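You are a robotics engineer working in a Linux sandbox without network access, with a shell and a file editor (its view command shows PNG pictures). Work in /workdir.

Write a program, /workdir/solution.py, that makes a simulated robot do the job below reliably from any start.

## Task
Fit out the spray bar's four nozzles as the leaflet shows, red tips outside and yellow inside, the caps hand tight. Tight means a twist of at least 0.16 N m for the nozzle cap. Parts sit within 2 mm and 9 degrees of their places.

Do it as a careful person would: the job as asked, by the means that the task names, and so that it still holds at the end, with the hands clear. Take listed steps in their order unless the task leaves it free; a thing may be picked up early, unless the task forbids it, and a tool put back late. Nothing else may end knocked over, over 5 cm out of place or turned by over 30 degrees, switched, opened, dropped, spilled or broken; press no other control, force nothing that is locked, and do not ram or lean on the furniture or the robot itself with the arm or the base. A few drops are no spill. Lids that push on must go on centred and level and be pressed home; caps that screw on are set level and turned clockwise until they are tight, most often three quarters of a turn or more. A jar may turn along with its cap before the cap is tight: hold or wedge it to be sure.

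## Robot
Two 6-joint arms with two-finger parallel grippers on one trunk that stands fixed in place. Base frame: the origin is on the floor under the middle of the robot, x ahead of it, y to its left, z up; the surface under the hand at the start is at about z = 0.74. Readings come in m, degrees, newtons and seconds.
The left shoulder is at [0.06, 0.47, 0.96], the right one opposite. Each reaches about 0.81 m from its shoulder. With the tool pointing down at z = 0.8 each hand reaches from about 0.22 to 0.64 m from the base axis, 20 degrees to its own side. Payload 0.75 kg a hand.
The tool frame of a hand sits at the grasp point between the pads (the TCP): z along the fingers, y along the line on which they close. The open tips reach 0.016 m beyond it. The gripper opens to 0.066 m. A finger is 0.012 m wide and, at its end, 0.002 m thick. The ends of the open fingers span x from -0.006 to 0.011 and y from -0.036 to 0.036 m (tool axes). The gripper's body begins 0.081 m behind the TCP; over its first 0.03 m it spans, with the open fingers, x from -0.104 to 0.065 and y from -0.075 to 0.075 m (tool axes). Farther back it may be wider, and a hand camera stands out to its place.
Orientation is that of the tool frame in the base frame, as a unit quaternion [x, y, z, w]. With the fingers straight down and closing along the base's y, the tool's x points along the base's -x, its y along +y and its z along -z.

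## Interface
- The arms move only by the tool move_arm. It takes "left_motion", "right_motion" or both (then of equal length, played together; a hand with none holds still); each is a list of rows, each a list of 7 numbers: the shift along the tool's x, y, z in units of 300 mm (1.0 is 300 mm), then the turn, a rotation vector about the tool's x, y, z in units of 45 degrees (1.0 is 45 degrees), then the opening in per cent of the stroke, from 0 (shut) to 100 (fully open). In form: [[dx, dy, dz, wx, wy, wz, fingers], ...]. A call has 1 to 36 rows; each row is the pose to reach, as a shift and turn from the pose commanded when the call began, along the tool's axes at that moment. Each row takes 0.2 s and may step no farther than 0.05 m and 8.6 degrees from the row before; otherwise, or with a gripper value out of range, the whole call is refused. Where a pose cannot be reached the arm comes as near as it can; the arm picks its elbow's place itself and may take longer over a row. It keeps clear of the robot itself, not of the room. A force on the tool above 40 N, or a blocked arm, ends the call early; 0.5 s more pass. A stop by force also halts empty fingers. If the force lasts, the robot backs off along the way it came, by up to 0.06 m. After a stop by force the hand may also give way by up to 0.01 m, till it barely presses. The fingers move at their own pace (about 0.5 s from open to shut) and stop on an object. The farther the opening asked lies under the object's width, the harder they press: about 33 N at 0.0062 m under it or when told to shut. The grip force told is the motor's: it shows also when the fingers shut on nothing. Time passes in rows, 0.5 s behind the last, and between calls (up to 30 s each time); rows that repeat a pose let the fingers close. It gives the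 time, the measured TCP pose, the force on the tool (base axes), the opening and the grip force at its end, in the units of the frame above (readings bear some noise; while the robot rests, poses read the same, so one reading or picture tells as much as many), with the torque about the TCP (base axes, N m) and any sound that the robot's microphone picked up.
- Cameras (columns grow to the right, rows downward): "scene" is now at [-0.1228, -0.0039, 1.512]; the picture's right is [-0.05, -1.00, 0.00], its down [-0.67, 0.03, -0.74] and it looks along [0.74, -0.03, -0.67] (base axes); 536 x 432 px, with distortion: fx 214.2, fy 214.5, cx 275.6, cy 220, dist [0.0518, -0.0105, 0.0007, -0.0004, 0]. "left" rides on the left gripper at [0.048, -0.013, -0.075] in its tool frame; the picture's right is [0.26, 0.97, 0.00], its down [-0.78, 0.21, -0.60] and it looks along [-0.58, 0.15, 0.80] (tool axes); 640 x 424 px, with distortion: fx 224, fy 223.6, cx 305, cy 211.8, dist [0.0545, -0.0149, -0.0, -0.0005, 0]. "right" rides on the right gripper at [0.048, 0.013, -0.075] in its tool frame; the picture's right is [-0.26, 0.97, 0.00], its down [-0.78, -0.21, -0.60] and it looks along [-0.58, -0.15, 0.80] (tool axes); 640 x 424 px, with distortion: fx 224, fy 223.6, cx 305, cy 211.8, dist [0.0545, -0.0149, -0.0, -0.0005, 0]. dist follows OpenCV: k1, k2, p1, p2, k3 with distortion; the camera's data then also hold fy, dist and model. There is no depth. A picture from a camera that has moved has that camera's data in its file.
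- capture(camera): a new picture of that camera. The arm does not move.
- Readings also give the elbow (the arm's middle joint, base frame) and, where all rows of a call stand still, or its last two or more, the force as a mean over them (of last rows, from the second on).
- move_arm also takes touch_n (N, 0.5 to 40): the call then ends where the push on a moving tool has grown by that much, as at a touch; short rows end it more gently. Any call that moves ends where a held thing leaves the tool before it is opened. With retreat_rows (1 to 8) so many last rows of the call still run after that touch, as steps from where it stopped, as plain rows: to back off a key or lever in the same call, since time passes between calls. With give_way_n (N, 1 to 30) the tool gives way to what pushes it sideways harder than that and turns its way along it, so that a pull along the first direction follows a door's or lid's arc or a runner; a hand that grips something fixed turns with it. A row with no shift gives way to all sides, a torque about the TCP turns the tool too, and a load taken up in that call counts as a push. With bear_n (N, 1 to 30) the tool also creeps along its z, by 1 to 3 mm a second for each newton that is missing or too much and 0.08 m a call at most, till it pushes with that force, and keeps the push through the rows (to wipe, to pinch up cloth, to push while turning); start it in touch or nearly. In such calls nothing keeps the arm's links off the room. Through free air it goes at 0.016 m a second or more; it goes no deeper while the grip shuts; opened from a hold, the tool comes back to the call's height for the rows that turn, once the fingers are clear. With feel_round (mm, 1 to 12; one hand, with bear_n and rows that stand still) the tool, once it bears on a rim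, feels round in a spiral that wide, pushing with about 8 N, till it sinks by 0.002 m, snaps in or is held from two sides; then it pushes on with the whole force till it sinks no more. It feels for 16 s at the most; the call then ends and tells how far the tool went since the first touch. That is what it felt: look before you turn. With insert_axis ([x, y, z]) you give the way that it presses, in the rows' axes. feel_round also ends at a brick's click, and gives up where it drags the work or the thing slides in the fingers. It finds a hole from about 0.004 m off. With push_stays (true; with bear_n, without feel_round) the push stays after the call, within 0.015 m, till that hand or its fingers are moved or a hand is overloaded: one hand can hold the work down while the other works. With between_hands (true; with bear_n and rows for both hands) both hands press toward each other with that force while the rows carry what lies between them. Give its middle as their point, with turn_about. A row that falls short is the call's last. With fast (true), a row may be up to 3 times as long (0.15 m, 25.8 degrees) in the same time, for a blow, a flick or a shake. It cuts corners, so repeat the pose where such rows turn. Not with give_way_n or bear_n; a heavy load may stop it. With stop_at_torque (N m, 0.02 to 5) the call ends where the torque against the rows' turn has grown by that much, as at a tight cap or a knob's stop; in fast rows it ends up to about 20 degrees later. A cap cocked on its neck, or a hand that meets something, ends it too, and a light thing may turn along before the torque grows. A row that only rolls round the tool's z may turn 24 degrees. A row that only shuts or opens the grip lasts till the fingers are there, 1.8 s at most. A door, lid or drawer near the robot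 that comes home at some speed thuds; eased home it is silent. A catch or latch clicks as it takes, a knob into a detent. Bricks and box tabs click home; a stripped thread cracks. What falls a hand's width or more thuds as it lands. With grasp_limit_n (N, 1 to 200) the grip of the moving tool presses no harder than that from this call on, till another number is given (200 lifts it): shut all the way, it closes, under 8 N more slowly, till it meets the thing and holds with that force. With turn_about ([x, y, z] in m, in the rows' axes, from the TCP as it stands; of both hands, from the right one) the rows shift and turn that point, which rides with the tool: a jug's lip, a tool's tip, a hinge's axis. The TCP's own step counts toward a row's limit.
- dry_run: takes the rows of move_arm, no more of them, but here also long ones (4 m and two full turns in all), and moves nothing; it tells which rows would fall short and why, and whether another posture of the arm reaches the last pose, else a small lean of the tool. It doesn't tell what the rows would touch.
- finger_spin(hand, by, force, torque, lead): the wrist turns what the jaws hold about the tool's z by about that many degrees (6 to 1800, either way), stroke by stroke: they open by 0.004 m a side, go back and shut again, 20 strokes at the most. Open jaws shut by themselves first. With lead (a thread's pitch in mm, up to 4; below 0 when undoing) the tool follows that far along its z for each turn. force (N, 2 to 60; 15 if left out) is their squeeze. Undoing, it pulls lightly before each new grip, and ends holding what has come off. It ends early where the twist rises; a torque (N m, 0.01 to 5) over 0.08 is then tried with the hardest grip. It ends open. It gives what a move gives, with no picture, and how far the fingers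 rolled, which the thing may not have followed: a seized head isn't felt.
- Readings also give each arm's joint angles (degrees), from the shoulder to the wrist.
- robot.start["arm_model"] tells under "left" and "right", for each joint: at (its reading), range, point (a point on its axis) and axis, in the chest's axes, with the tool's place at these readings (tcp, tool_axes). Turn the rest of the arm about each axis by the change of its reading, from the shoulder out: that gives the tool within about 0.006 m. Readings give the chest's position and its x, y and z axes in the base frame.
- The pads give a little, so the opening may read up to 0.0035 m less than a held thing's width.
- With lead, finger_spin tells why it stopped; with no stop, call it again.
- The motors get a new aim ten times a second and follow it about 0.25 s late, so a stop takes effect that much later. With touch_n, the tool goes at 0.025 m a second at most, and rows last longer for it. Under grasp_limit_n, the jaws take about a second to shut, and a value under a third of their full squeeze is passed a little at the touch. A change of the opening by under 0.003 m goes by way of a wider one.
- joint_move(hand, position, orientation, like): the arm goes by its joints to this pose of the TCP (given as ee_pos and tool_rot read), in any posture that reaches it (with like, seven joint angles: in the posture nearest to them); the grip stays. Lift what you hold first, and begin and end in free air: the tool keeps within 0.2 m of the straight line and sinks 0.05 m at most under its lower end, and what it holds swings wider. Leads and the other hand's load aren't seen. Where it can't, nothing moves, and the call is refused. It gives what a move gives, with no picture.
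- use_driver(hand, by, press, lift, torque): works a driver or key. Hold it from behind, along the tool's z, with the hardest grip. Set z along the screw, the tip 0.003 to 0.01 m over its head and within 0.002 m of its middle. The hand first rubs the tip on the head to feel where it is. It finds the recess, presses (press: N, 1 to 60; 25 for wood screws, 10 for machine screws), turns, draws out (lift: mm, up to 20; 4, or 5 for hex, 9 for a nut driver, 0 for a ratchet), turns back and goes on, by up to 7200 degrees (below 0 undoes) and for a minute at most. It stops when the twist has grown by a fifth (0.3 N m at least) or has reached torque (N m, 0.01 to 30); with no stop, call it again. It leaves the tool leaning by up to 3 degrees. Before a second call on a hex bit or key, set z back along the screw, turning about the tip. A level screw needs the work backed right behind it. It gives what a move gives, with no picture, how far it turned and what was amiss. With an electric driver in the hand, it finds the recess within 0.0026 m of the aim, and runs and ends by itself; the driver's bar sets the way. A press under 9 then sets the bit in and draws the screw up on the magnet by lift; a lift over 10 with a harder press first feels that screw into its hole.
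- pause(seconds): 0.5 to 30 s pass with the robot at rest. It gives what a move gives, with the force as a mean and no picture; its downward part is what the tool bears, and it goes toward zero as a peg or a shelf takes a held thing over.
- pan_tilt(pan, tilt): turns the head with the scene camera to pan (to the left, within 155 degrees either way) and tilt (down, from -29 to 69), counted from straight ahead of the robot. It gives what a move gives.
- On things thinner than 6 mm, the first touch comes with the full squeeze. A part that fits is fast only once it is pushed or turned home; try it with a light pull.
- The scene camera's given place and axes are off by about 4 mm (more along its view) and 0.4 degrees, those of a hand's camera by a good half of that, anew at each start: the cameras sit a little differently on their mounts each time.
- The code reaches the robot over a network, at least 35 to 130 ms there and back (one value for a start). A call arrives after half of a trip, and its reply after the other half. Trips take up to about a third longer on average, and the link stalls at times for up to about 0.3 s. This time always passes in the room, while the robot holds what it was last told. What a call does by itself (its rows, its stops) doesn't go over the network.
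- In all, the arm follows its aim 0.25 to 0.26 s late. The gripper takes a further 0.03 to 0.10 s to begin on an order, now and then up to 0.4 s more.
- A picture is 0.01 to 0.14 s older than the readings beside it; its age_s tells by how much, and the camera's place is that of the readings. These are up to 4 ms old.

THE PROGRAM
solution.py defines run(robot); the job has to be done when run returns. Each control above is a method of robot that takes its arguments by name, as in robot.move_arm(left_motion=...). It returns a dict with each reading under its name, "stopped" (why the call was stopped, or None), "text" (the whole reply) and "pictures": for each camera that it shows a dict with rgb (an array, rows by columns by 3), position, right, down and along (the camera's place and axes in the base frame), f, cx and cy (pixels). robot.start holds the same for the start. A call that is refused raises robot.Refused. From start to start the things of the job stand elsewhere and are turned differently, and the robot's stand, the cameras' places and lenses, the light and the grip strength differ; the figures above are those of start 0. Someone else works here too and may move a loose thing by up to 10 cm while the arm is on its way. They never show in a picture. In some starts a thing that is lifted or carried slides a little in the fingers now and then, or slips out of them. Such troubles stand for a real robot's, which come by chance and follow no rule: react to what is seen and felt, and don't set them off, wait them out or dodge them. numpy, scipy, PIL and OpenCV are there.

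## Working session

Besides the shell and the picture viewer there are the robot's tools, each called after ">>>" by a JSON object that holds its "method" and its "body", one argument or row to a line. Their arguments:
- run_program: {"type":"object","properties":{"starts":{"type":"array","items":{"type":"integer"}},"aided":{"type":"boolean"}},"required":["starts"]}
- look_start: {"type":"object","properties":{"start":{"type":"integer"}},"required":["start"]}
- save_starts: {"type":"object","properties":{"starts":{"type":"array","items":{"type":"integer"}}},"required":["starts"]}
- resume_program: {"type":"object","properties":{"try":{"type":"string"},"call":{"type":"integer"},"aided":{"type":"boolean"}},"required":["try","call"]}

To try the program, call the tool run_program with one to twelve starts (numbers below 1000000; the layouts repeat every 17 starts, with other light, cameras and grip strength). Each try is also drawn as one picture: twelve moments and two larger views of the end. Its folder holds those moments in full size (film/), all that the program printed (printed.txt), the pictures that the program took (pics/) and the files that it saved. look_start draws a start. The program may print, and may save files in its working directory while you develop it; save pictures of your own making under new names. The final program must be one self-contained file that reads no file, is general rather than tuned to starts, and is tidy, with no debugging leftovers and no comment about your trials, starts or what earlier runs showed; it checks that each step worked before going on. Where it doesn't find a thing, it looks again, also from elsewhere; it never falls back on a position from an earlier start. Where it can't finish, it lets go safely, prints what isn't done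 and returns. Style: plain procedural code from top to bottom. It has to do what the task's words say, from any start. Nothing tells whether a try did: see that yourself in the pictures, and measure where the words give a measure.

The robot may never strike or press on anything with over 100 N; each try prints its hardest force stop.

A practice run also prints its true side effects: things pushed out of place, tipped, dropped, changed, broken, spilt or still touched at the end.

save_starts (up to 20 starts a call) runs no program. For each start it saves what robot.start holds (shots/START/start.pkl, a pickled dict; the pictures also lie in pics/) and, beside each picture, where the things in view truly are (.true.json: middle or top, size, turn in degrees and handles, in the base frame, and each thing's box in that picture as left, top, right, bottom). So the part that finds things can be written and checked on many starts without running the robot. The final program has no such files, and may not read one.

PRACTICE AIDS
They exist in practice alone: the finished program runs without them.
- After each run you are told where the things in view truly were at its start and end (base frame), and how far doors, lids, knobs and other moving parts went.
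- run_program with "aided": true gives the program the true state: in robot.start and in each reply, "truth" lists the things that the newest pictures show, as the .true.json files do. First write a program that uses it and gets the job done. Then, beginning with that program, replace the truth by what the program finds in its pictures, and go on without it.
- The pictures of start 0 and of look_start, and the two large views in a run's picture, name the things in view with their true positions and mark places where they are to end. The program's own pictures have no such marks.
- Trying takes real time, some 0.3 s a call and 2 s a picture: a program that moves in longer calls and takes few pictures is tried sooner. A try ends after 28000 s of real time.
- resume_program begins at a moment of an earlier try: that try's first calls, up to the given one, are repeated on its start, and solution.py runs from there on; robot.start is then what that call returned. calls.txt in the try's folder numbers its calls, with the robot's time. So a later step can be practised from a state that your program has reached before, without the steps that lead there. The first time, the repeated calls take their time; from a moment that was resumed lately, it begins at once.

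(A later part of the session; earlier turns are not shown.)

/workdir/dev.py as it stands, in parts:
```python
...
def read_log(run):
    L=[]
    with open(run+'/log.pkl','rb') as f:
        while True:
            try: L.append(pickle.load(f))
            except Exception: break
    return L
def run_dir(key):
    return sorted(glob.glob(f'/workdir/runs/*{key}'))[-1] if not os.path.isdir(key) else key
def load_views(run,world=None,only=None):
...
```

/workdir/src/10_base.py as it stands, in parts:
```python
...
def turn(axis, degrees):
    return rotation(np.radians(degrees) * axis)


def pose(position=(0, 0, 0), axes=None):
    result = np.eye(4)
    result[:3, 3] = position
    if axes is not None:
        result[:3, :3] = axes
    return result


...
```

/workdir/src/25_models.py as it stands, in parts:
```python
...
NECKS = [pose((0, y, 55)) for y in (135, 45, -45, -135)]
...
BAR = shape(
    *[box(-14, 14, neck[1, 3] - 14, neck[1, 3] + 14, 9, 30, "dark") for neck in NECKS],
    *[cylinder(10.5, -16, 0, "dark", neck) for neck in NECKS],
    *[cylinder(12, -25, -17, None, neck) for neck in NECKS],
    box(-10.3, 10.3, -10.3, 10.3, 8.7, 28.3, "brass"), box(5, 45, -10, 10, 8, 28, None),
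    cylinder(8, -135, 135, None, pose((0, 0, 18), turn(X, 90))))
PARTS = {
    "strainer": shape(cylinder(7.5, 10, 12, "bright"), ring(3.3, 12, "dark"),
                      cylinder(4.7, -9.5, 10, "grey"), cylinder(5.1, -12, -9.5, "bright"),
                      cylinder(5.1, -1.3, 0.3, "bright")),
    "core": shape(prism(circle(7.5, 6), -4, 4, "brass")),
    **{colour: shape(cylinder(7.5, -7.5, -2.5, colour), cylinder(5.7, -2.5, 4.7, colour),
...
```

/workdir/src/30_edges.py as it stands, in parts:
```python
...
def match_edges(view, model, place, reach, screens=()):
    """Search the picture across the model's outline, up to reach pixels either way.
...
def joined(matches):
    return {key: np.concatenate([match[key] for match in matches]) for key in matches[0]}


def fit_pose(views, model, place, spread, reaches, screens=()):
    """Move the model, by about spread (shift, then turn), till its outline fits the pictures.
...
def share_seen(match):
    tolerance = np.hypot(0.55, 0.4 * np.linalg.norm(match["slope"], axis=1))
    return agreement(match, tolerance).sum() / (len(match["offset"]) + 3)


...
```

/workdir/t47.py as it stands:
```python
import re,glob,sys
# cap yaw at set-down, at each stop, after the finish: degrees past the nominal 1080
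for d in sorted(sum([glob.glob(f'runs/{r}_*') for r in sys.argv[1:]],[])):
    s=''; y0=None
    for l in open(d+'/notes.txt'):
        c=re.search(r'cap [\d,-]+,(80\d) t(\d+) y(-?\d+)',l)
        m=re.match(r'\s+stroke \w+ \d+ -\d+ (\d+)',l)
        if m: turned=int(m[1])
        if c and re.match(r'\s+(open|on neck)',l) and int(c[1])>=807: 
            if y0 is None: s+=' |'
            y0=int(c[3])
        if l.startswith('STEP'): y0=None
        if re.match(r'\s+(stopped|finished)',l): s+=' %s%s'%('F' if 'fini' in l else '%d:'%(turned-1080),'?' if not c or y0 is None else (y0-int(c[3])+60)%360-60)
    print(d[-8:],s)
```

>>> {"method": "run_program", "body": {
  "starts": [239,228,247,225,205,234,76,72],
  "aided": true
}}

```text
start 239: the program ran to its end; ended at 2762 s after 1509 calls; force stops 0; side effects: none; picture: runs/039_start239/film.png
truly, at the start (base frame, m): nozzle strainer middle [0.434, -0.001, 0.766], turned 14.0 degrees; swirl core middle [0.366, -0.222, 0.758], turned -47.0 degrees; red spray tip middle [0.34, -0.02, 0.761], turned -149.0 degrees; nozzle strainer middle [0.31, 0.162, 0.766], turned 49.0 degrees; swirl core middle [0.414, 0.238, 0.758], turned -151.0 degrees; yellow spray tip middle [0.324, -0.344, 0.761], turned -37.0 degrees; nozzle strainer middle [0.365, 0.049, 0.766], turned -90.0 degrees; swirl core middle [0.445, -0.152, 0.758], turned 135.0 degrees; yellow spray tip middle [0.483, 0.076, 0.761], turned 2.0 degrees; nozzle strainer middle [0.479, 0.015, 0.766], turned -99.0 degrees; swirl core middle [0.314, 0.021, 0.758], turned 7.0 degrees; red spray tip middle [0.398, -0.276, 0.761], turned -86.0 degrees; nozzle cap middle [0.386, -0.059, 0.763], turned 132.0 degrees; nozzle cap middle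 [0.377, -0.131, 0.763], turned 100.0 degrees; nozzle cap middle [0.507, -0.382, 0.749], turned 143.0 degrees; nozzle cap middle [0.294, -0.14, 0.757], turned 40.0 degrees
truly, at the end (base frame, m): yellow spray tip middle [0.53, 0.004, 0.811], turned -61.0 degrees; nozzle cap middle [0.53, 0.094, 0.803], turned 97.0 degrees; nozzle cap middle [0.53, 0.004, 0.803], turned 128.0 degrees; nozzle cap middle [0.529, -0.176, 0.803], turned 107.0 degrees; nozzle cap middle [0.53, -0.086, 0.803], turned -28.0 degrees; spark plug packet middle [0.43, -0.525, 0.75], turned -6.0 degrees; service kit box left front ear middle [0.376, -0.63, 0.741], turned to -0.0 degrees (shut 90.0, open 0.0); service kit box left side middle [0.463, -0.63, 0.741], turned to 0.0 degrees (shut 90.0, open 0.0); blue spray tip middle [0.44, -0.284, 0.761], turned -90.0 degrees; fuel filter packet middle [0.55, -0.525, 0.75], turned -85.0 degrees; service kit box left back ear middle [0.548, -0.63, 0.741], turned to 0.0 degrees (shut 90.0, open 0.0); service kit box wall top middle [0.351, -0.75, 0.741], turned to -0.0 degrees (shut 90.0, open 0.0); service kit box inner wall middle [0.325, -0.75, 0.741], turned to -0.0 degrees (shut 90.0, open 0.0); service kit box front wall middle [0.378, -0.75, 0.741], turned to -0.0 degrees (shut 90.0, open 0.0); service kit box middle [0.463, -0.75, 0.741], turned -90.0 degrees; service kit box left lid wing middle [0.631, -0.641, 0.741], turned to 0.0 degrees (shut 90.0, open 0.0)
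truly, parts that move: service kit box left front ear turns from 90 (shut) to 0 (open) degrees: -0 at the start, -0 to -0 on the way, -0 at the end; service kit box left side turns from 90 (shut) to 0 (open) degrees: 0 at the start, 0 to 0 on the way, 0 at the end; service kit box left back ear turns from 90 (shut) to 0 (open) degrees: 0 at the start, 0 to 0 on the way, 0 at the end; service kit box wall top turns from 90 (shut) to 0 (open) degrees: -0 at the start, -0 to -0 on the way, -0 at the end; service kit box inner wall turns from 90 (shut) to 0 (open) degrees: -0 at the start, -0 to -0 on the way, -0 at the end; service kit box front wall turns from 90 (shut) to 0 (open) degrees: -0 at the start, -0 to -0 on the way, -0 at the end; service kit box left lid wing turns from 90 (shut) to 0 (open) degrees: 0 at the start, 0 to 0 on the way, 0 at the end
Not done: the cap of nozzle 1 from the left.
Not done: the cap of nozzle 2 from the left.
Not done: the cap of nozzle 3 from the left.
Not done: the cap of nozzle 4 from the left.

start 228: the program ran to its end; ended at 3039 s after 1708 calls; force stops 0; side effects: none; picture: runs/039_start228/film.png
truly, at the start (base frame, m): nozzle strainer middle [0.48, 0.346, 0.752], turned 98.0 degrees; swirl core middle [0.42, 0.011, 0.758], turned 33.0 degrees; red spray tip middle [0.37, -0.09, 0.761], turned 18.0 degrees; nozzle strainer middle [0.371, 0.149, 0.766], turned 126.0 degrees; swirl core middle [0.501, 0.035, 0.758], turned 11.0 degrees; nozzle strainer middle [0.398, 0.309, 0.766], turned 160.0 degrees; swirl core middle [0.544, 0.326, 0.758], turned -88.0 degrees; yellow spray tip middle [0.384, -0.026, 0.761], turned -114.0 degrees; nozzle strainer middle [0.532, 0.193, 0.766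], turned 164.0 degrees; swirl core middle [0.338, 0.232, 0.744], turned 26.0 degrees; red spray tip middle [0.375, 0.085, 0.761], turned 48.0 degrees; nozzle cap middle [0.515, -0.334, 0.749], turned -174.0 degrees; nozzle cap middle [0.579, -0.209, 0.763], turned -114.0 degrees; nozzle cap middle [0.435, -0.059, 0.763], turned -154.0 degrees; nozzle cap middle [0.418, -0.286, 0.763], turned 91.0 degrees; blue spray tip middle [0.49, -0.05, 0.761], turned -90.0 degrees
truly, at the end (base frame, m): yellow spray tip middle [0.58, 0.054, 0.811], turned -60.0 degrees; red spray tip middle [0.58, 0.145, 0.811], turned 117.0 degrees; nozzle cap middle [0.58, -0.125, 0.803], turned 147.0 degrees; nozzle cap middle [0.58, 0.055, 0.803], turned -135.0 degrees; nozzle cap middle [0.58, 0.145, 0.803], turned 96.0 degrees; nozzle cap middle [0.58, -0.035, 0.803], turned -94.0 degrees; spark plug packet middle [0.48, -0.475, 0.75], turned -6.0 degrees; service kit box left front ear middle [0.426, -0.58, 0.741], turned to -0.0 degrees (shut 90.0, open 0.0); service kit box left side middle [0.513, -0.58, 0.741], turned to 0.0 degrees (shut 90.0, open 0.0); service kit box inner wall middle [0.375, -0.7, 0.741], turned to -0.0 degrees (shut 90.0, open 0.0); service kit box wall top middle [0.401, -0.7, 0.741], turned to -0.0 degrees (shut 90.0, open 0.0); service kit box front wall middle [0.428, -0.7, 0.741], turned to -0.0 degrees (shut 90.0, open 0.0); fuel filter packet middle [0.6, -0.475, 0.75], turned -85.0 degrees; blue spray tip middle [0.49, -0.234, 0.761], turned -90.0 degrees; service kit box left back ear middle [0.598, -0.58, 0.741], turned to 0.0 degrees (shut 90.0, open 0.0); service kit box middle [0.513, -0.7, 0.741], turned -90.0 degrees
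truly, parts that move: service kit box left front ear turns from 90 (shut) to 0 (open) degrees: -0 at the start, -0 to -0 on the way, -0 at the end; service kit box left side turns from 90 (shut) to 0 (open) degrees: 0 at the start, 0 to 0 on the way, 0 at the end; service kit box inner wall turns from 90 (shut) to 0 (open) degrees: -0 at the start, -0 to -0 on the way, -0 at the end; service kit box wall top turns from 90 (shut) to 0 (open) degrees: -0 at the start, -0 to -0 on the way, -0 at the end; service kit box front wall turns from 90 (shut) to 0 (open) degrees: -0 at the start, -0 to -0 on the way, -0 at the end; service kit box left back ear turns from 90 (shut) to 0 (open) degrees: 0 at the start, 0 to 0 on the way, 0 at the end; service kit box left lid wing turns from 90 (shut) to 0 (open) degrees: 0 at the start, 0 to 0 on the way, 0 at the end; service kit box back wall turns from 90 (shut) to 0 (open) degrees: -0 at the start, -0 to -0 on the way, -0 at the end
Looking again, as a strainer is not where it was.
Looking again, as the robot reports: stopped in row 1 (right hand): the held thing left the tool; the commanded pose is now the measured one.
Not done: the cap of nozzle 1 from the left.
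Not done: the cap of nozzle 2 from the left.
Not done: the cap of nozzle 3 from the left.
Not done: the cap of nozzle 4 from the left.

start 247: the program ran to its end; ended at 2878 s after 1551 calls; force stops 0; side effects: none; picture: runs/039_start247/film.png
truly, at the start (base frame, m): nozzle strainer middle [0.56, 0.312, 0.766], turned 176.0 degrees; swirl core middle [0.421, 0.008, 0.758], turned -156.0 degrees; red spray tip middle [0.404, 0.043, 0.761], turned 95.0 degrees; nozzle strainer middle [0.38, 0.09, 0.766], turned 145.0 degrees; swirl core middle [0.532, 0.176, 0.758], turned 107.0 degrees; yellow spray tip middle [0.384, -0.364, 0.748], turned -60.0 degrees; nozzle strainer middle [0.344, 0.111, 0.752], turned -12.0 degrees; swirl core middle [0.414, -0.038, 0.758], turned 107.0 degrees; yellow spray tip middle [0.383, -0.264, 0.761], turned 5.0 degrees; nozzle strainer middle [0.455, 0.312, 0.766], turned 142.0 degrees; swirl core middle [0.367, 0.019, 0.758], turned -96.0 degrees; red spray tip middle [0.404, -0.086, 0.761], turned 50.0 degrees; nozzle cap middle [0.361, -0.061, 0.763], turned 162.0 degrees; nozzle cap middle [0.478, -0.361, 0.749], turned -2.0 degrees; nozzle cap middle [0.531, -0.28, 0.763], turned -160.0 degrees; nozzle cap middle [0.431, -0.281, 0.763], turned 165.0 degrees
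truly, at the end (base frame, m): yellow spray tip middle [0.58, 0.055, 0.811], turned 0.0 degrees; nozzle cap middle [0.58, 0.145, 0.803], turned -100.0 degrees; nozzle cap middle [0.58, -0.125, 0.803], turned 136.0 degrees; nozzle cap middle [0.58, 0.055, 0.803], turned -109.0 degrees; nozzle cap middle [0.58, -0.035, 0.803], turned -34.0 degrees; spark plug packet middle [0.48, -0.475, 0.75], turned -6.0 degrees; service kit box left front ear middle [0.426, -0.58, 0.741], turned to -0.0 degrees (shut 90.0, open 0.0); service kit box left side middle [0.513, -0.58, 0.741], turned to 0.0 degrees (shut 90.0, open 0.0); service kit box inner wall middle [0.375, -0.7, 0.741], turned to -0.0 degrees (shut 90.0, open 0.0); service kit box wall top middle [0.401, -0.7, 0.741], turned to -0.0 degrees (shut 90.0, open 0.0); service kit box front wall middle [0.428, -0.7, 0.741], turned to -0.0 degrees (shut 90.0, open 0.0); fuel filter packet middle [0.6, -0.475, 0.75], turned -85.0 degrees; blue spray tip middle [0.49, -0.234, 0.761], turned -90.0 degrees; service kit box left back ear middle [0.598, -0.58, 0.741], turned to 0.0 degrees (shut 90.0, open 0.0); service kit box middle [0.513, -0.7, 0.741], turned -90.0 degrees; service kit box back wall middle [0.599, -0.7, 0.741], turned to -0.0 degrees (shut 90.0, open 0.0)
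truly, parts that move: service kit box left front ear turns from 90 (shut) to 0 (open) degrees: -0 at the start, -0 to -0 on the way, -0 at the end; service kit box left side turns from 90 (shut) to 0 (open) degrees: 0 at the start, 0 to 0 on the way, 0 at the end; service kit box inner wall turns from 90 (shut) to 0 (open) degrees: -0 at the start, -0 to -0 on the way, -0 at the end; service kit box wall top turns from 90 (shut) to 0 (open) degrees: -0 at the start, -0 to -0 on the way, -0 at the end; service kit box left back ear turns from 90 (shut) to 0 (open) degrees: 0 at the start, 0 to 0 on the way, 0 at the end; service kit box front wall turns from 90 (shut) to 0 (open) degrees: -0 at the start, -0 to -0 on the way, -0 at the end; service kit box back wall turns from 90 (shut) to 0 (open) degrees: -0 at the start, -0 to -0 on the way, -0 at the end
Not done: the cap of nozzle 1 from the left.
Not done: the cap of nozzle 2 from the left.
Not done: the cap of nozzle 3 from the left.
Not done: the cap of nozzle 4 from the left.

start 225: the program ran to its end; ended at 2839 s after 1577 calls; force stops 0; side effects: none; picture: runs/039_start225/film.png
truly, at the start (base frame, m): nozzle strainer middle [0.306, -0.089, 0.766], turned -142.0 degrees; swirl core middle [0.345, 0.064, 0.758], turned 93.0 degrees; red spray tip middle [0.431, -0.32, 0.748], turned -47.0 degrees; nozzle strainer middle [0.481, 0.364, 0.766], turned -127.0 degrees; yellow spray tip middle [0.421, -0.031, 0.761], turned -51.0 degrees; nozzle strainer middle [0.481, -0.067, 0.766], turned -111.0 degrees; swirl core middle [0.346, 0.406, 0.744], turned -118.0 degrees; yellow spray tip middle [0.323, 0.109, 0.761], turned -95.0 degrees; nozzle strainer middle [0.272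, 0.227, 0.746], turned 84.0 degrees; swirl core middle [0.322, 0.322, 0.758], turned -109.0 degrees; nozzle cap middle [0.35, -0.279, 0.756], turned 157.0 degrees; nozzle cap middle [0.417, 0.118, 0.763], turned -95.0 degrees; nozzle cap middle [0.343, 0.004, 0.763], turned -3.0 degrees; nozzle cap middle [0.392, -0.175, 0.763], turned -56.0 degrees; blue spray tip middle [0.44, -0.184, 0.761], turned -90.0 degrees; blue spray tip middle [0.44, 0.0, 0.761], turned -90.0 degrees
truly, at the end (base frame, m): yellow spray tip middle [0.53, 0.015, 0.811], turned -89.0 degrees; nozzle cap middle [0.53, -0.075, 0.803], turned 154.0 degrees; nozzle cap middle [0.53, 0.195, 0.803], turned -134.0 degrees; nozzle cap middle [0.53, 0.105, 0.803], turned -38.0 degrees; nozzle cap middle [0.53, 0.015, 0.803], turned -5.0 degrees; service kit box left front ear middle [0.376, -0.53, 0.741], turned to -0.0 degrees (shut 90.0, open 0.0); spark plug packet middle [0.43, -0.425, 0.75], turned -6.0 degrees; service kit box left side middle [0.464, -0.53, 0.741], turned to 0.0 degrees (shut 90.0, open 0.0); service kit box inner wall middle [0.325, -0.65, 0.741], turned to -0.0 degrees (shut 90.0, open 0.0); service kit box wall top middle [0.351, -0.65, 0.741], turned to -0.0 degrees (shut 90.0, open 0.0); service kit box front wall middle [0.378, -0.65, 0.741], turned to -0.0 degrees (shut 90.0, open 0.0); service kit box middle [0.464, -0.65, 0.741], turned -90.0 degrees; fuel filter packet middle [0.55, -0.425, 0.75], turned -85.0 degrees; service kit box left back ear middle [0.548, -0.53, 0.741], turned to 0.0 degrees (shut 90.0, open 0.0); service kit box back wall middle [0.549, -0.65, 0.741], turned to -0.0 degrees (shut 90.0, open 0.0); service kit box right front ear middle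 [0.376, -0.77, 0.741], turned to -0.0 degrees (shut 90.0, open 0.0)
truly, parts that move: service kit box left front ear turns from 90 (shut) to 0 (open) degrees: -0 at the start, -0 to -0 on the way, -0 at the end; service kit box left side turns from 90 (shut) to 0 (open) degrees: 0 at the start, 0 to 0 on the way, 0 at the end; service kit box inner wall turns from 90 (shut) to 0 (open) degrees: -0 at the start, -0 to -0 on the way, -0 at the end; service kit box wall top turns from 90 (shut) to 0 (open) degrees: -0 at the start, -0 to -0 on the way, -0 at the end; service kit box front wall turns from 90 (shut) to 0 (open) degrees: -0 at the start, -0 to -0 on the way, -0 at the end; service kit box left back ear turns from 90 (shut) to 0 (open) degrees: 0 at the start, 0 to 0 on the way, 0 at the end; service kit box back wall turns from 90 (shut) to 0 (open) degrees: -0 at the start, -0 to -0 on the way, -0 at the end; service kit box right front ear turns from 90 (shut) to 0 (open) degrees: -0 at the start, -0 to -0 on the way, -0 at the end
Not done: the cap of nozzle 1 from the left.
Not done: the cap of nozzle 2 from the left.
Not done: the cap of nozzle 3 from the left.
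Not done: the cap of nozzle 4 from the left.

start 205: the program ran to its end; ended at 2626 s after 1505 calls; force stops 0; side effects: none; picture: runs/039_start205/film.png
truly, at the start (base frame, m): nozzle strainer middle [0.434, -0.001, 0.766], turned 14.0 degrees; swirl core middle [0.366, -0.222, 0.758], turned -47.0 degrees; red spray tip middle [0.34, -0.02, 0.761], turned -149.0 degrees; nozzle strainer middle [0.31, 0.162, 0.766], turned 49.0 degrees; swirl core middle [0.414, 0.238, 0.758], turned -151.0 degrees; yellow spray tip middle [0.324, -0.344, 0.761], turned -37.0 degrees; nozzle strainer middle [0.365, 0.049, 0.766], turned -90.0 degrees; swirl core middle [0.445, -0.152, 0.758], turned 135.0 degrees; yellow spray tip middle [0.483, 0.076, 0.761], turned 2.0 degrees; nozzle strainer middle [0.479, 0.015, 0.766], turned -99.0 degrees; swirl core middle [0.314, 0.021, 0.758], turned 7.0 degrees; red spray tip middle [0.398, -0.276, 0.761], turned -86.0 degrees; nozzle cap middle [0.386, -0.059, 0.763], turned 132.0 degrees; nozzle cap middle [0.377, -0.131, 0.763], turned 100.0 degrees; nozzle cap middle [0.507, -0.382, 0.749], turned 143.0 degrees; nozzle cap middle [0.294, -0.14, 0.757], turned 40.0 degrees
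truly, at the end (base frame, m): red spray tip middle [0.53, 0.094, 0.811], turned -30.0 degrees; yellow spray tip middle [0.529, 0.005, 0.811], turned -62.0 degrees; nozzle cap middle [0.53, 0.095, 0.803], turned 152.0 degrees; nozzle cap middle [0.53, 0.005, 0.803], turned 176.0 degrees; nozzle cap middle [0.529, -0.175, 0.803], turned 51.0 degrees; nozzle cap middle [0.53, -0.085, 0.803], turned 20.0 degrees; spark plug packet middle [0.43, -0.525, 0.75], turned -6.0 degrees; service kit box left front ear middle [0.376, -0.63, 0.741], turned to -0.0 degrees (shut 90.0, open 0.0); service kit box left side middle [0.463, -0.63, 0.741], turned to 0.0 degrees (shut 90.0, open 0.0); blue spray tip middle [0.44, -0.284, 0.761], turned -90.0 degrees; fuel filter packet middle [0.55, -0.525, 0.75], turned -85.0 degrees; service kit box left back ear middle [0.548, -0.63, 0.741], turned to 0.0 degrees (shut 90.0, open 0.0); service kit box wall top middle [0.351, -0.75, 0.741], turned to -0.0 degrees (shut 90.0, open 0.0); service kit box inner wall middle [0.325, -0.75, 0.741], turned to -0.0 degrees (shut 90.0, open 0.0); service kit box front wall middle [0.378, -0.75, 0.741], turned to -0.0 degrees (shut 90.0, open 0.0); service kit box middle [0.463, -0.75, 0.741], turned -90.0 degrees
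truly, parts that move: service kit box left front ear turns from 90 (shut) to 0 (open) degrees: -0 at the start, -0 to -0 on the way, -0 at the end; service kit box left side turns from 90 (shut) to 0 (open) degrees: 0 at the start, 0 to 0 on the way, 0 at the end; service kit box left back ear turns from 90 (shut) to 0 (open) degrees: 0 at the start, 0 to 0 on the way, 0 at the end; service kit box wall top turns from 90 (shut) to 0 (open) degrees: -0 at the start, -0 to -0 on the way, -0 at the end; service kit box inner wall turns from 90 (shut) to 0 (open) degrees: -0 at the start, -0 to -0 on the way, -0 at the end; service kit box front wall turns from 90 (shut) to 0 (open) degrees: -0 at the start, -0 to -0 on the way, -0 at the end
Not done: the cap of nozzle 1 from the left.
Not done: the cap of nozzle 2 from the left.
Not done: the cap of nozzle 3 from the left.
Not done: the cap of nozzle 4 from the left.

start 234: the program ran to its end; ended at 3048 s after 1683 calls; force stops 0; side effects: none; picture: runs/039_start234/film.png
truly, at the start (base frame, m): nozzle strainer middle [0.386, 0.312, 0.766], turned 90.0 degrees; swirl core middle [0.401, -0.118, 0.758], turned 89.0 degrees; red spray tip middle [0.425, 0.201, 0.761], turned 8.0 degrees; nozzle strainer middle [0.543, -0.135, 0.766], turned 51.0 degrees; swirl core middle [0.363, 0.114, 0.758], turned -174.0 degrees; yellow spray tip middle [0.394, 0.01, 0.761], turned -136.0 degrees; nozzle strainer middle [0.364, -0.039, 0.766], turned -46.0 degrees; yellow spray tip middle [0.543, 0.146, 0.761], turned 80.0 degrees; nozzle strainer middle [0.363, 0.048, 0.766], turned -105.0 degrees; swirl core middle [0.514, 0.301, 0.758], turned 166.0 degrees; red spray tip middle [0.534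, -0.288, 0.761], turned 115.0 degrees; nozzle cap middle [0.379, -0.275, 0.763], turned 6.0 degrees; nozzle cap middle [0.462, -0.297, 0.763], turned 116.0 degrees; nozzle cap middle [0.48, -0.162, 0.763], turned 100.0 degrees; nozzle cap middle [0.562, -0.344, 0.749], turned -11.0 degrees; blue spray tip middle [0.49, -0.234, 0.761], turned -90.0 degrees
truly, at the end (base frame, m): red spray tip middle [0.579, 0.145, 0.811], turned -66.0 degrees; yellow spray tip middle [0.579, 0.056, 0.811], turned 63.0 degrees; nozzle cap middle [0.58, 0.055, 0.803], turned 152.0 degrees; nozzle cap middle [0.58, -0.035, 0.803], turned -159.0 degrees; nozzle cap middle [0.58, 0.145, 0.803], turned 128.0 degrees; nozzle cap middle [0.58, -0.125, 0.803], turned 57.0 degrees; spark plug packet middle [0.48, -0.475, 0.75], turned -6.0 degrees; service kit box left front ear middle [0.426, -0.58, 0.741], turned to -0.0 degrees (shut 90.0, open 0.0); service kit box left side middle [0.514, -0.58, 0.741], turned to 0.0 degrees (shut 90.0, open 0.0); service kit box inner wall middle [0.375, -0.7, 0.741], turned to -0.0 degrees (shut 90.0, open 0.0); service kit box wall top middle [0.401, -0.7, 0.741], turned to -0.0 degrees (shut 90.0, open 0.0); service kit box front wall middle [0.428, -0.7, 0.741], turned to -0.0 degrees (shut 90.0, open 0.0); fuel filter packet middle [0.6, -0.475, 0.75], turned -85.0 degrees; blue spray tip middle [0.49, -0.234, 0.761], turned -90.0 degrees; service kit box left back ear middle [0.598, -0.58, 0.741], turned to 0.0 degrees (shut 90.0, open 0.0); service kit box middle [0.514, -0.7, 0.741], turned -90.0 degrees
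truly, parts that move: service kit box left front ear turns from 90 (shut) to 0 (open) degrees: -0 at the start, -0 to -0 on the way, -0 at the end; service kit box left side turns from 90 (shut) to 0 (open) degrees: 0 at the start, 0 to 0 on the way, 0 at the end; service kit box left back ear turns from 90 (shut) to 0 (open) degrees: 0 at the start, 0 to 0 on the way, 0 at the end; service kit box left lid wing turns from 90 (shut) to 0 (open) degrees: 0 at the start, 0 to 0 on the way, 0 at the end; service kit box inner wall turns from 90 (shut) to 0 (open) degrees: -0 at the start, -0 to -0 on the way, -0 at the end; service kit box wall top turns from 90 (shut) to 0 (open) degrees: -0 at the start, -0 to -0 on the way, -0 at the end; service kit box front wall turns from 90 (shut) to 0 (open) degrees: -0 at the start, -0 to -0 on the way, -0 at the end
Looking again, as a core is not where it was.
Looking again, as the robot reports: stopped in row 9 (left hand): the held thing left the tool; the commanded pose is now the measured one.
Not done: the cap of nozzle 1 from the left.
Not done: the cap of nozzle 2 from the left.
Not done: the cap of nozzle 3 from the left.
Not done: the cap of nozzle 4 from the left.

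start 76: the program ran to its end; ended at 2980 s after 1631 calls; force stops 0; side effects: none; picture: runs/039_start76/film.png
truly, at the start (base frame, m): nozzle strainer middle [0.407, 0.243, 0.766], turned -29.0 degrees; swirl core middle [0.293, 0.014, 0.744], turned -111.0 degrees; red spray tip middle [0.531, -0.34, 0.761], turned 84.0 degrees; nozzle strainer middle [0.316, 0.193, 0.766], turned -152.0 degrees; swirl core middle [0.507, 0.139, 0.758], turned -91.0 degrees; yellow spray tip middle [0.393, -0.078, 0.761], turned -73.0 degrees; nozzle strainer middle [0.479, -0.163, 0.766], turned 103.0 degrees; swirl core middle [0.429, 0.072, 0.758], turned 39.0 degrees; yellow spray tip middle [0.288, -0.21, 0.748], turned -19.0 degrees; nozzle strainer middle [0.461, 0.285, 0.752], turned -143.0 degrees; swirl core middle [0.505, 0.216, 0.758], turned 165.0 degrees; red spray tip middle [0.328, -0.237, 0.761], turned 33.0 degrees; nozzle cap middle [0.356, -0.398, 0.749], turned 41.0 degrees; nozzle cap middle [0.281, -0.093, 0.755], turned 87.0 degrees; nozzle cap middle [0.369, -0.033, 0.763], turned 143.0 degrees; nozzle cap middle [0.335, -0.316, 0.763], turned 178.0 degrees
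truly, at the end (base frame, m): yellow spray tip middle [0.531, 0.005, 0.811], turned -121.0 degrees; nozzle cap middle [0.53, -0.174, 0.803], turned 100.0 degrees; nozzle cap middle [0.53, 0.006, 0.803], turned 147.0 degrees; nozzle cap middle [0.53, 0.096, 0.803], turned 65.0 degrees; nozzle cap middle [0.53, -0.084, 0.803], turned 108.0 degrees; spark plug packet middle [0.43, -0.525, 0.75], turned -6.0 degrees; service kit box left front ear middle [0.376, -0.63, 0.741], turned to -0.0 degrees (shut 90.0, open 0.0); service kit box left side middle [0.464, -0.63, 0.741], turned to 0.0 degrees (shut 90.0, open 0.0); blue spray tip middle [0.44, -0.284, 0.761], turned -90.0 degrees; fuel filter packet middle [0.55, -0.525, 0.75], turned -85.0 degrees; service kit box left back ear middle [0.548, -0.63, 0.741], turned to 0.0 degrees (shut 90.0, open 0.0); service kit box inner wall middle [0.325, -0.75, 0.741], turned to -0.0 degrees (shut 90.0, open 0.0); service kit box wall top middle [0.351, -0.75, 0.741], turned to -0.0 degrees (shut 90.0, open 0.0); service kit box front wall middle [0.378, -0.75, 0.741], turned to -0.0 degrees (shut 90.0, open 0.0); service kit box middle [0.464, -0.75, 0.741], turned -90.0 degrees; service kit box left lid wing middle [0.632, -0.641, 0.741], turned to 0.0 degrees (shut 90.0, open 0.0)
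truly, parts that move: service kit box left front ear turns from 90 (shut) to 0 (open) degrees: -0 at the start, -0 to -0 on the way, -0 at the end; service kit box left side turns from 90 (shut) to 0 (open) degrees: 0 at the start, 0 to 0 on the way, 0 at the end; service kit box left back ear turns from 90 (shut) to 0 (open) degrees: 0 at the start, 0 to 0 on the way, 0 at the end; service kit box inner wall turns from 90 (shut) to 0 (open) degrees: -0 at the start, -0 to -0 on the way, -0 at the end; service kit box wall top turns from 90 (shut) to 0 (open) degrees: -0 at the start, -0 to -0 on the way, -0 at the end; service kit box front wall turns from 90 (shut) to 0 (open) degrees: -0 at the start, -0 to -0 on the way, -0 at the end; service kit box left lid wing turns from 90 (shut) to 0 (open) degrees: 0 at the start, 0 to 0 on the way, 0 at the end
Looking again, as the robot reports: stopped in row 1 (left hand): the held thing left the tool; the commanded pose is now the measured one.
Not done: the cap of nozzle 1 from the left.
Not done: the cap of nozzle 2 from the left.
Not done: the cap of nozzle 3 from the left.
Not done: the cap of nozzle 4 from the left.

start 72: the program ran to its end; ended at 2917 s after 1591 calls; force stops 0; side effects: none; picture: runs/039_start72/film.png
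truly, at the start (base frame, m): nozzle strainer middle [0.306, -0.089, 0.766], turned -142.0 degrees; swirl core middle [0.345, 0.064, 0.758], turned 93.0 degrees; red spray tip middle [0.431, -0.32, 0.748], turned -47.0 degrees; nozzle strainer middle [0.481, 0.364, 0.766], turned -127.0 degrees; swirl core middle [0.442, 0.349, 0.758], turned -67.0 degrees; yellow spray tip middle [0.421, -0.031, 0.761], turned -51.0 degrees; nozzle strainer middle [0.481, -0.067, 0.766], turned -111.0 degrees; swirl core middle [0.346, 0.406, 0.744], turned -118.0 degrees; yellow spray tip middle [0.323, 0.109, 0.761], turned -95.0 degrees; nozzle strainer middle [0.272, 0.227, 0.746], turned 84.0 degrees; swirl core middle [0.322, 0.322, 0.758], turned -109.0 degrees; red spray tip middle [0.483, -0.291, 0.748], turned 23.0 degrees; nozzle cap middle [0.35, -0.279, 0.756], turned 157.0 degrees; nozzle cap middle [0.417, 0.118, 0.763], turned -95.0 degrees; nozzle cap middle [0.343, 0.004, 0.763], turned -3.0 degrees; nozzle cap middle [0.392, -0.175, 0.763], turned -56.0 degrees
truly, at the end (base frame, m): yellow spray tip middle [0.53, 0.015, 0.811], turned -31.0 degrees; yellow spray tip middle [0.529, 0.104, 0.811], turned 123.0 degrees; nozzle cap middle [0.53, -0.075, 0.803], turned 177.0 degrees; nozzle cap middle [0.53, 0.195, 0.803], turned 20.0 degrees; nozzle cap middle [0.53, 0.105, 0.803], turned -69.0 degrees; nozzle cap middle [0.53, 0.015, 0.803], turned -2.0 degrees; service kit box left front ear middle [0.376, -0.53, 0.741], turned to -0.0 degrees (shut 90.0, open 0.0); spark plug packet middle [0.43, -0.425, 0.75], turned -6.0 degrees; service kit box left side middle [0.463, -0.53, 0.741], turned to 0.0 degrees (shut 90.0, open 0.0); service kit box inner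 wall middle [0.325, -0.65, 0.741], turned to -0.0 degrees (shut 90.0, open 0.0); service kit box wall top middle [0.351, -0.65, 0.741], turned to -0.0 degrees (shut 90.0, open 0.0); service kit box front wall middle [0.378, -0.65, 0.741], turned to -0.0 degrees (shut 90.0, open 0.0); service kit box middle [0.463, -0.65, 0.741], turned -90.0 degrees; fuel filter packet middle [0.55, -0.425, 0.75], turned -85.0 degrees; service kit box left back ear middle [0.548, -0.53, 0.741], turned to 0.0 degrees (shut 90.0, open 0.0); service kit box back wall middle [0.549, -0.65, 0.741], turned to -0.0 degrees (shut 90.0, open 0.0)
truly, parts that move: service kit box left front ear turns from 90 (shut) to 0 (open) degrees: -0 at the start, -0 to -0 on the way, -0 at the end; service kit box left side turns from 90 (shut) to 0 (open) degrees: 0 at the start, 0 to 0 on the way, 0 at the end; service kit box inner wall turns from 90 (shut) to 0 (open) degrees: -0 at the start, -0 to -0 on the way, -0 at the end; service kit box wall top turns from 90 (shut) to 0 (open) degrees: -0 at the start, -0 to -0 on the way, -0 at the end; service kit box left back ear turns from 90 (shut) to 0 (open) degrees: 0 at the start, 0 to 0 on the way, 0 at the end; service kit box front wall turns from 90 (shut) to 0 (open) degrees: -0 at the start, -0 to -0 on the way, -0 at the end; service kit box left lid wing turns from 90 (shut) to 0 (open) degrees: 0 at the start, 0 to 0 on the way, 0 at the end; service kit box back wall turns from 90 (shut) to 0 (open) degrees: -0 at the start, -0 to -0 on the way, -0 at the end
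Not done: the cap of nozzle 1 from the left.
Not done: the cap of nozzle 2 from the left.
Not done: the cap of nozzle 3 from the left.
Not done: the cap of nozzle 4 from the left.
```

```bash
cd /workdir; cat > t49.py <<'E'
import re,glob,sys,collections
N=collections.Counter(); J=collections.Counter(); T=collections.Counter(); ST=collections.Counter()
for d in sorted(glob.glob('runs/039_*')):
    for l in open(d+'/notes.txt'):
        if not l.startswith('TW'): continue
        w=l.split(); name=w[2]; N[name]+=1
        dd=float(w[w.index('d')+1]); p=float(w[w.index('probe')+1]); t=float(w[w.index('tilt')+1])
        more=sum(float(x.split('(')[0]) for x in w[w.index('more')+1:-3])
        T[name]+=t>4; ST[name]+='STOP' in l
        if dd+p+more>6 or p>3: J[name]+=1; print(d[-3:],l.strip().replace('.0 ',' ')[3:130])
print(N,J,T,ST,sep='\n')
E
python3 t49.py; python3 t47.py 039
```

```text
205 0 S33 STOP2 tq-0.04 w29.9 e0.1,0.4,0.9 f6 tilt 0 | d -3 probe 14 tq0.05 more 0(tq0.41) | y 147.0
225 1 S33 STOP19 tq-0.01 w29.4 e0.1,0.5,-1.1 f2 tilt 0 | d -2 probe 25 tq0.03 more 24(tq0.46) 0(tq0.33) | y -38.0
225 2 S33 STOP15 tq-0.03 w29.4 e0.2,-0.4,-0.3 f1 tilt 0 | d -2 probe 12 tq-0.02 more 0(tq0.27) | y -5.0
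225 3 S33 39 tq0.07 w29.1 e0.5,-0.3,-1 f5 tilt 0 | d 27 probe 0 tq0.11 more | y 154.0
228 3 F18 39 tq0.07 w30 e0.6,-1.4,-1.7 f4 tilt 0 | d 17 probe 9 tq0.07 more 0(tq0.14) | y 147.0
239 0 REV -7 tq-0.05 w29.2 e0.5,-0.2,-0.8 f10 tilt 0 | d -8 probe 26 tq0.05 more 0(tq0.19) | y 96.0
239 1 REV -6 tq-0.05 w29.2 e-1.0,-0.2,-1 f11 tilt 0 | d -2 probe 24 tq0.09 more 0(tq0.19) | y 124.0
247 2 S25 STOP32 tq-0.23 w30 e0.6,-1.3,-1.9 f5 tilt 0 | d 27 probe 0 tq0.04 more | y 28.0
247 2 S33 STOP7 tq-0.30 w29.2 e-0.7,-2.3,-1.2 f2 tilt 0 | d -1 probe 24 tq0.02 more 40(tq0.08) 7(tq0.22) 0(tq0.23) | y -34.0
t72 0 S33 STOP4 tq0.01 w29.2 e-0.9,0.2,-0.5 f1 tilt 0 | d -1 probe 13 tq0.04 more 0(tq0.12) | y 18.0
t72 1 S33 STOP2 tq-0.05 w29.2 e-0.7,1.0,-0.3 f2 tilt 0 | d -3 probe 25 tq0.01 more 40(tq0.09) 0(tq0.36) | y -69.0
t72 2 S16 40 tq0.02 w29.6 e-0.3,1.1,-2.4 f7 tilt 0 | d 22 probe 17 tq0.09 more -1(tq0.24) | y -2.0
t72 3 REV -5 tq-0.35 w29.6 e0.2,0.0,1.4 f9 tilt 0 | d -4 probe 1 tq0.02 more 16(tq0.03) 40(tq0.02) 0(tq0.21) | y 175.0
t76 0 F24 39 tq0.21 w30 e0.4,1.1,0.2 f7 tilt 0 | d 7 probe 0 tq0.12 more | y 65.0
Counter({'S33': 96, 'F24': 64, 'S16': 64, 'F18': 64, 'S25': 64, 'FIRST': 32, 'DOWN': 32, 'UP': 32, 'REV': 32})
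Counter({'S33': 7, 'REV': 3, 'F18': 1, 'S25': 1, 'S16': 1, 'F24': 1})
Counter({'F24': 3, 'F18': 2, 'S33': 1, 'S25': 1, 'DOWN': 1, 'FIRST': 0, 'S16': 0, 'UP': 0, 'REV': 0})
Counter({'S33': 93, 'S16': 63, 'S25': 63, 'FIRST': 0, 'F24': 0, 'F18': 0, 'DOWN': 0, 'UP': 0, 'REV': 0})
start205  | -2:0 | 51:7 | 9:14 | 26:14
start225  | -1:0 | 24:16 | 9:0 | -3:0
start228  | 71:73 | 7:0 | 4:-2 | -4:-2
start234  | 36:21 | 87:81 | 125:108 | -6:0
start239  | 45:47 | 14:15 | 60:62 | -6:-5
start247  | 18:0 | 47:35 | 2:-1 | -2:-3
_start72  | 11:0 | 14:17 | 12:15 | 4:-1
_start76  | -9:-7 | 24:22 | 34:14 | 74:65
```

```bash
cd /workdir; cat > t50.py <<'E'
import re,glob,sys,collections,numpy as np
D=collections.defaultdict(list)
for d in sorted(glob.glob('runs/039_*')):
    rows=[l.split() for l in open(d+'/notes.txt') if l.startswith('TW')]
    for i,w in enumerate(rows):
        name=w[2]; dd=float(w[w.index('d')+1]); p=float(w[w.index('probe')+1]); t=float(w[w.index('tilt')+1])
        # distance to hard stop = further progress up to the next F24
        rest=p+sum(float(x.split('(')[0]) for x in w[w.index('more')+1:-3]); best=rest
        for v in rows[i+1:i+5]:
            if v[1]!=w[1] or v[2]=='REV': break
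            a=float(v[v.index('d')+1])+float(v[v.index('probe')+1])
            if a>10: break
            rest+=a; best=max(best,rest)
        if name=='FIRST': D[name].append((dd,best,0,0,0,0,t)); continue
        e=np.array(eval(w[6][1:])); D[name].append((dd,best,int(w[3].replace('STOP','')),float(w[4][2:]),np.hypot(*e[:2]),float(w[7][1:]),t))
        if t>4: print(d[-3:],' '.join(w[1:12]))
for k,v in D.items():
    v=np.array(v); print(k,'d',dict(sorted(collections.Counter(v[:,0].astype(int).tolist()).items())),'\n   short',dict(sorted(collections.Counter(np.maximum(v[:,1],0).astype(int).tolist()).items())),'\n   deg',np.percentile(v[:,2],[0,25,50,75,95,100]),'tq',np.percentile(v[:,3],[0,5,25,50,95]),'e',np.percentile(v[:,4],[50,90,100]).round(1))
E
python3 t50.py 2>&1 | grep -v Warn
```

```text
228 0 DOWN 0 tq0.02 w29.1 e-0.1,1.3,-2.8 f5 tilt 7 | d
228 1 F18 38 tq0.19 w28.8 e0.5,6.5,-3.9 f19 tilt 7 | d
228 1 F24 38 tq0.26 w28.8 e1.6,6.7,-1.6 f18 tilt 7 | d
247 1 F24 38 tq0.23 w29.2 e2.1,5.2,-1.3 f12 tilt 7 | d
t72 1 F18 38 tq0.13 w28.2 e1.1,8.3,0.1 f22 tilt 7 | d
t72 2 F24 38 tq0.32 w28.9 e2.1,7.1,-2.0 f18 tilt 7 | d
t72 2 S25 STOP7 tq-0.01 w28.2 e-2.4,4.4,-1.1 f4 tilt 7 | d
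t72 2 S33 STOP10 tq-0.20 w28.6 e-1.7,4.3,-1.3 f5 tilt 7 | d
FIRST d {0: 32} 
   short {0: 26, 1: 3, 3: 1, 6: 1, 7: 1} 
   deg [0. 0. 0. 0. 0. 0.] tq [0. 0. 0. 0. 0.] e [0. 0. 0.]
F24 d {-1: 3, 0: 54, 1: 2, 2: 2, 3: 2, 7: 1} 
   short {0: 56, 1: 7, 10: 1} 
   deg [37. 38. 39. 39. 39. 40.] tq [0.05   0.1015 0.1875 0.23   0.42  ] e [1.4 2.8 7.4]
S33 d {-4: 2, -3: 9, -2: 7, -1: 21, 0: 51, 1: 2, 3: 2, 5: 1, 27: 1} 
   short {0: 58, 1: 25, 2: 2, 3: 4, 10: 1, 12: 1, 13: 1, 14: 1, 49: 1, 66: 1, 71: 1} 
   deg [ 0.  2.  3. 10. 20. 39.] tq [-0.36  -0.325 -0.28  -0.23  -0.005] e [1.5 2.7 4.6]
S16 d {-5: 1, -1: 6, 0: 55, 1: 1, 22: 1} 
   short {0: 49, 1: 10, 2: 1, 3: 2, 10: 1, 16: 1} 
   deg [ 0.    1.    2.5  12.   18.85 40.  ] tq [-0.27   -0.2585 -0.19   -0.14   -0.0415] e [1.6 3.3 4.2]
F18 d {-1: 2, 0: 55, 1: 5, 2: 1, 17: 1} 
   short {0: 60, 1: 3, 9: 1} 
   deg [38. 38. 39. 39. 39. 40.] tq [0.05   0.0815 0.14   0.185  0.2985] e [1.  2.3 8.4]
S25 d {-2: 2, -1: 10, 0: 50, 1: 1, 27: 1} 
   short {0: 49, 1: 14, 10: 1} 
   deg [ 1.    3.   11.   19.25 27.   39.  ] tq [-0.32  -0.304 -0.24  -0.205 -0.06 ] e [1.6 2.7 5. ]
DOWN d {-1: 5, 0: 26, 1: 1} 
   short {0: 24, 1: 7, 4: 1} 
   deg [0. 0. 0. 0. 0. 0.] tq [-0.09   -0.0845 -0.03    0.025   0.189 ] e [0.9 1.6 2. ]
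UP d {-1: 3, 0: 29} 
   short {0: 27, 1: 4, 2: 1} 
   deg [0. 0. 0. 0. 0. 0.] tq [-0.14   -0.1045 -0.0625 -0.005   0.16  ] e [1.2 2.4 3. ]
REV d {-8: 1, -6: 3, -5: 3, -4: 1, -3: 3, -2: 2, -1: 4, 0: 15} 
   short {0: 17, 1: 8, 2: 1, 3: 1, 4: 1, 6: 1, 24: 1, 26: 1, 57: 1} 
   deg [-7. -6. -6. -5. -5. -5.] tq [-0.38   -0.3445 -0.32   -0.235  -0.05  ] e [1.1 1.9 2.9]
```

```bash
cd /workdir; cat t41.py | head -40; cat > t51.py <<'E'
from dev import *
import re
def tipped(t): return pose(14*np.sign(t)*X)@pose(axes=turn(Y,t))@pose(-14*np.sign(t)*X)
def scores(w,V):
    out=[]
    for t in (0,-7,7):
        bar=w['bar']@tipped(t); row=[]
        m=joined([match_edges(v,BAR,bar,3) for v in V]); row.append(share_seen(m))
        m2=joined([match_edges(v,PARTS['cap'],bar@n@pose(-6*Z),3) for v in V for n in NECKS]); row.append(share_seen(m2))
        row.append(share_seen(fit_pose(V,BAR,bar,[.3,.3,0,0,0,.001],(3,2))[1]))
        out.append(row)
    return np.array(out)
R=[]
for key in sys.argv[1:]:
    run=run_dir(key); L={e['n']:e for e in read_log(run) if e['kind']=='look'}; step=0; todo=[]
    for l in open(run+'/notes.txt'):
        if l.startswith('STEP'): step=int(l.split()[1])
        m=re.match(r'  on neck (\d+)',l)
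        if m: todo.append((step,[int(m[1]),int(m[1])+1]))
    for step,ns in todo:
        w=pickle.load(open(f'{run}/s{min(step+1,15)}.pkl','rb')); V=load_views(run,w,ns)
        T=[t['tilt']*np.sign(t['centre'][2]<.783 and 1 or -1) for n in ns for t in L[n]['reply']['truth'] if 'bar pipe' in t['name']]
        s=scores(w,V); R.append((key,step,ns[0],T,s))
pickle.dump(R,open('ds/tilt_%s.pkl'%sys.argv[1],'wb'))
E
(python3 t51.py 038_start228 038_start205 038_start250 038_start236 038_start257 034_start68 & python3 t51.py 038_start237 038_start234 038_start225 038_start239 038_start247 034_start69; wait); python3 - <<'E'
import pickle,glob,numpy as np
np.set_printoptions(precision=2,suppress=True,linewidth=170)
R=sum([pickle.load(open(f,'rb')) for f in glob.glob('/workdir/ds/tilt_*.pkl')],[]); print(len(R))
for name,f in (('bar',lambda s:s[:,0]),('bar+cap',lambda s:s[:,0]+s[:,1]),('fit',lambda s:s[:,2])):
    print(name,'level share pct',np.percentile([f(r[4])[0] for r in R],[0,2,10,50]))
    for r in sorted(R,key=lambda r:f(r[4])[0]-f(r[4])[1:].max())[:6]: print('  ',r[:4],f(r[4]))
E
```

```text
from t37 import *
import re
def go(run):
    f='ds/n_'+run[5:]+'.pkl'
    if os.path.exists(f): return
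    step=None; items=[]; out=[]
    for l in open(run+'/notes.txt'):
        if l.startswith('STEP'): step=int(l.split()[1]); pk=f's{max(step,1)}'
        if l.startswith('call'): pk=f't{step}'
        m=re.match(r'\s+on neck (\d+) (\w+)',l)
        if m: items.append((step,pk,int(m[1]),m[2],l.split('T:')[1].strip()))
    for step,pk,n,kind,T in items:
        if not os.path.exists(f'{run}/{pk}.pkl') or kind=='strainer' and step: continue
        w=pickle.load(open(f'{run}/{pk}.pkl','rb')); neck=w['bar']@NECKS[0 if kind=='cap' and step<12 else step%4]
        out.append(dict(run=run[5:],step=step,n=n,kind=kind,T=T,views=[crop(v,neck[:3,3],85) for v in load_views(run,w,only=[n,n+1])],neck=neck))
    pickle.dump(out,open(f,'wb'))
Pool(2).map(go,sorted(glob.glob('runs/02[89]_start*')+glob.glob('runs/03[013-9]_start*')),1)
127
bar level share pct [0.16 0.19 0.27 0.47]
   ('038_start225', 15, 220, [np.int64(0), np.int64(0)]) [0.17 0.12 0.1 ]
   ('034_start69', 12, 134, [np.int64(0), np.int64(0)]) [0.27 0.09 0.19]
   ('034_start69', 12, 138, [np.int64(0), np.int64(0)]) [0.3  0.11 0.21]
   ('038_start247', 15, 203, [np.int64(0), np.int64(0)]) [0.19 0.09 0.09]
   ('038_start239', 15, 199, [np.int64(0), np.int64(0)]) [0.16 0.04 0.05]
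   ('038_start225', 15, 224, [np.int64(0), np.int64(0)]) [0.2  0.08 0.09]
bar+cap level share pct [0.48 0.53 0.58 0.7 ]
   ('034_start69', 7, 94, []) [0.53 0.42 0.37]
   ('038_start247', 11, 137, [np.int64(0), np.int64(0)]) [0.48 0.35 0.24]
   ('038_start225', 6, 104, [np.int64(0)]) [0.57 0.44 0.32]
   ('038_start239', 11, 129, []) [0.53 0.38 0.29]
   ('038_start225', 11, 154, []) [0.54 0.39 0.28]
   ('038_start239', 7, 96, []) [0.5  0.32 0.29]
fit level share pct [0.21 0.28 0.35 0.51]
   ('038_start247', 14, 186, [np.int64(0), np.int64(0)]) [0.32 0.2  0.3 ]
   ('038_start247', 14, 182, [np.int64(0), np.int64(0)]) [0.35 0.19 0.3 ]
   ('038_start234', 15, 186, [np.int64(0), np.int64(0)]) [0.36 0.26 0.3 ]
   ('038_start237', 15, 267, [np.int64(0), np.int64(0)]) [0.33 0.28 0.2 ]
   ('038_start234', 15, 190, [np.int64(0), np.int64(0)]) [0.36 0.21 0.3 ]
   ('038_start225', 7, 113, []) [0.4  0.33 0.14]Traceback (most recent call last):
  File "/workdir/t51.py", line 21, in <module>
    w=pickle.load(open(f'{run}/s{min(step+1,15)}.pkl','rb')); V=load_views(run,w,ns)
                  ~~~~^^^^^^^^^^^^^^^^^^^^^^^^^^^^^^^^^^^^^
FileNotFoundError: [Errno 2] No such file or directory: '/workdir/runs/034_start68/s15.pkl'
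```

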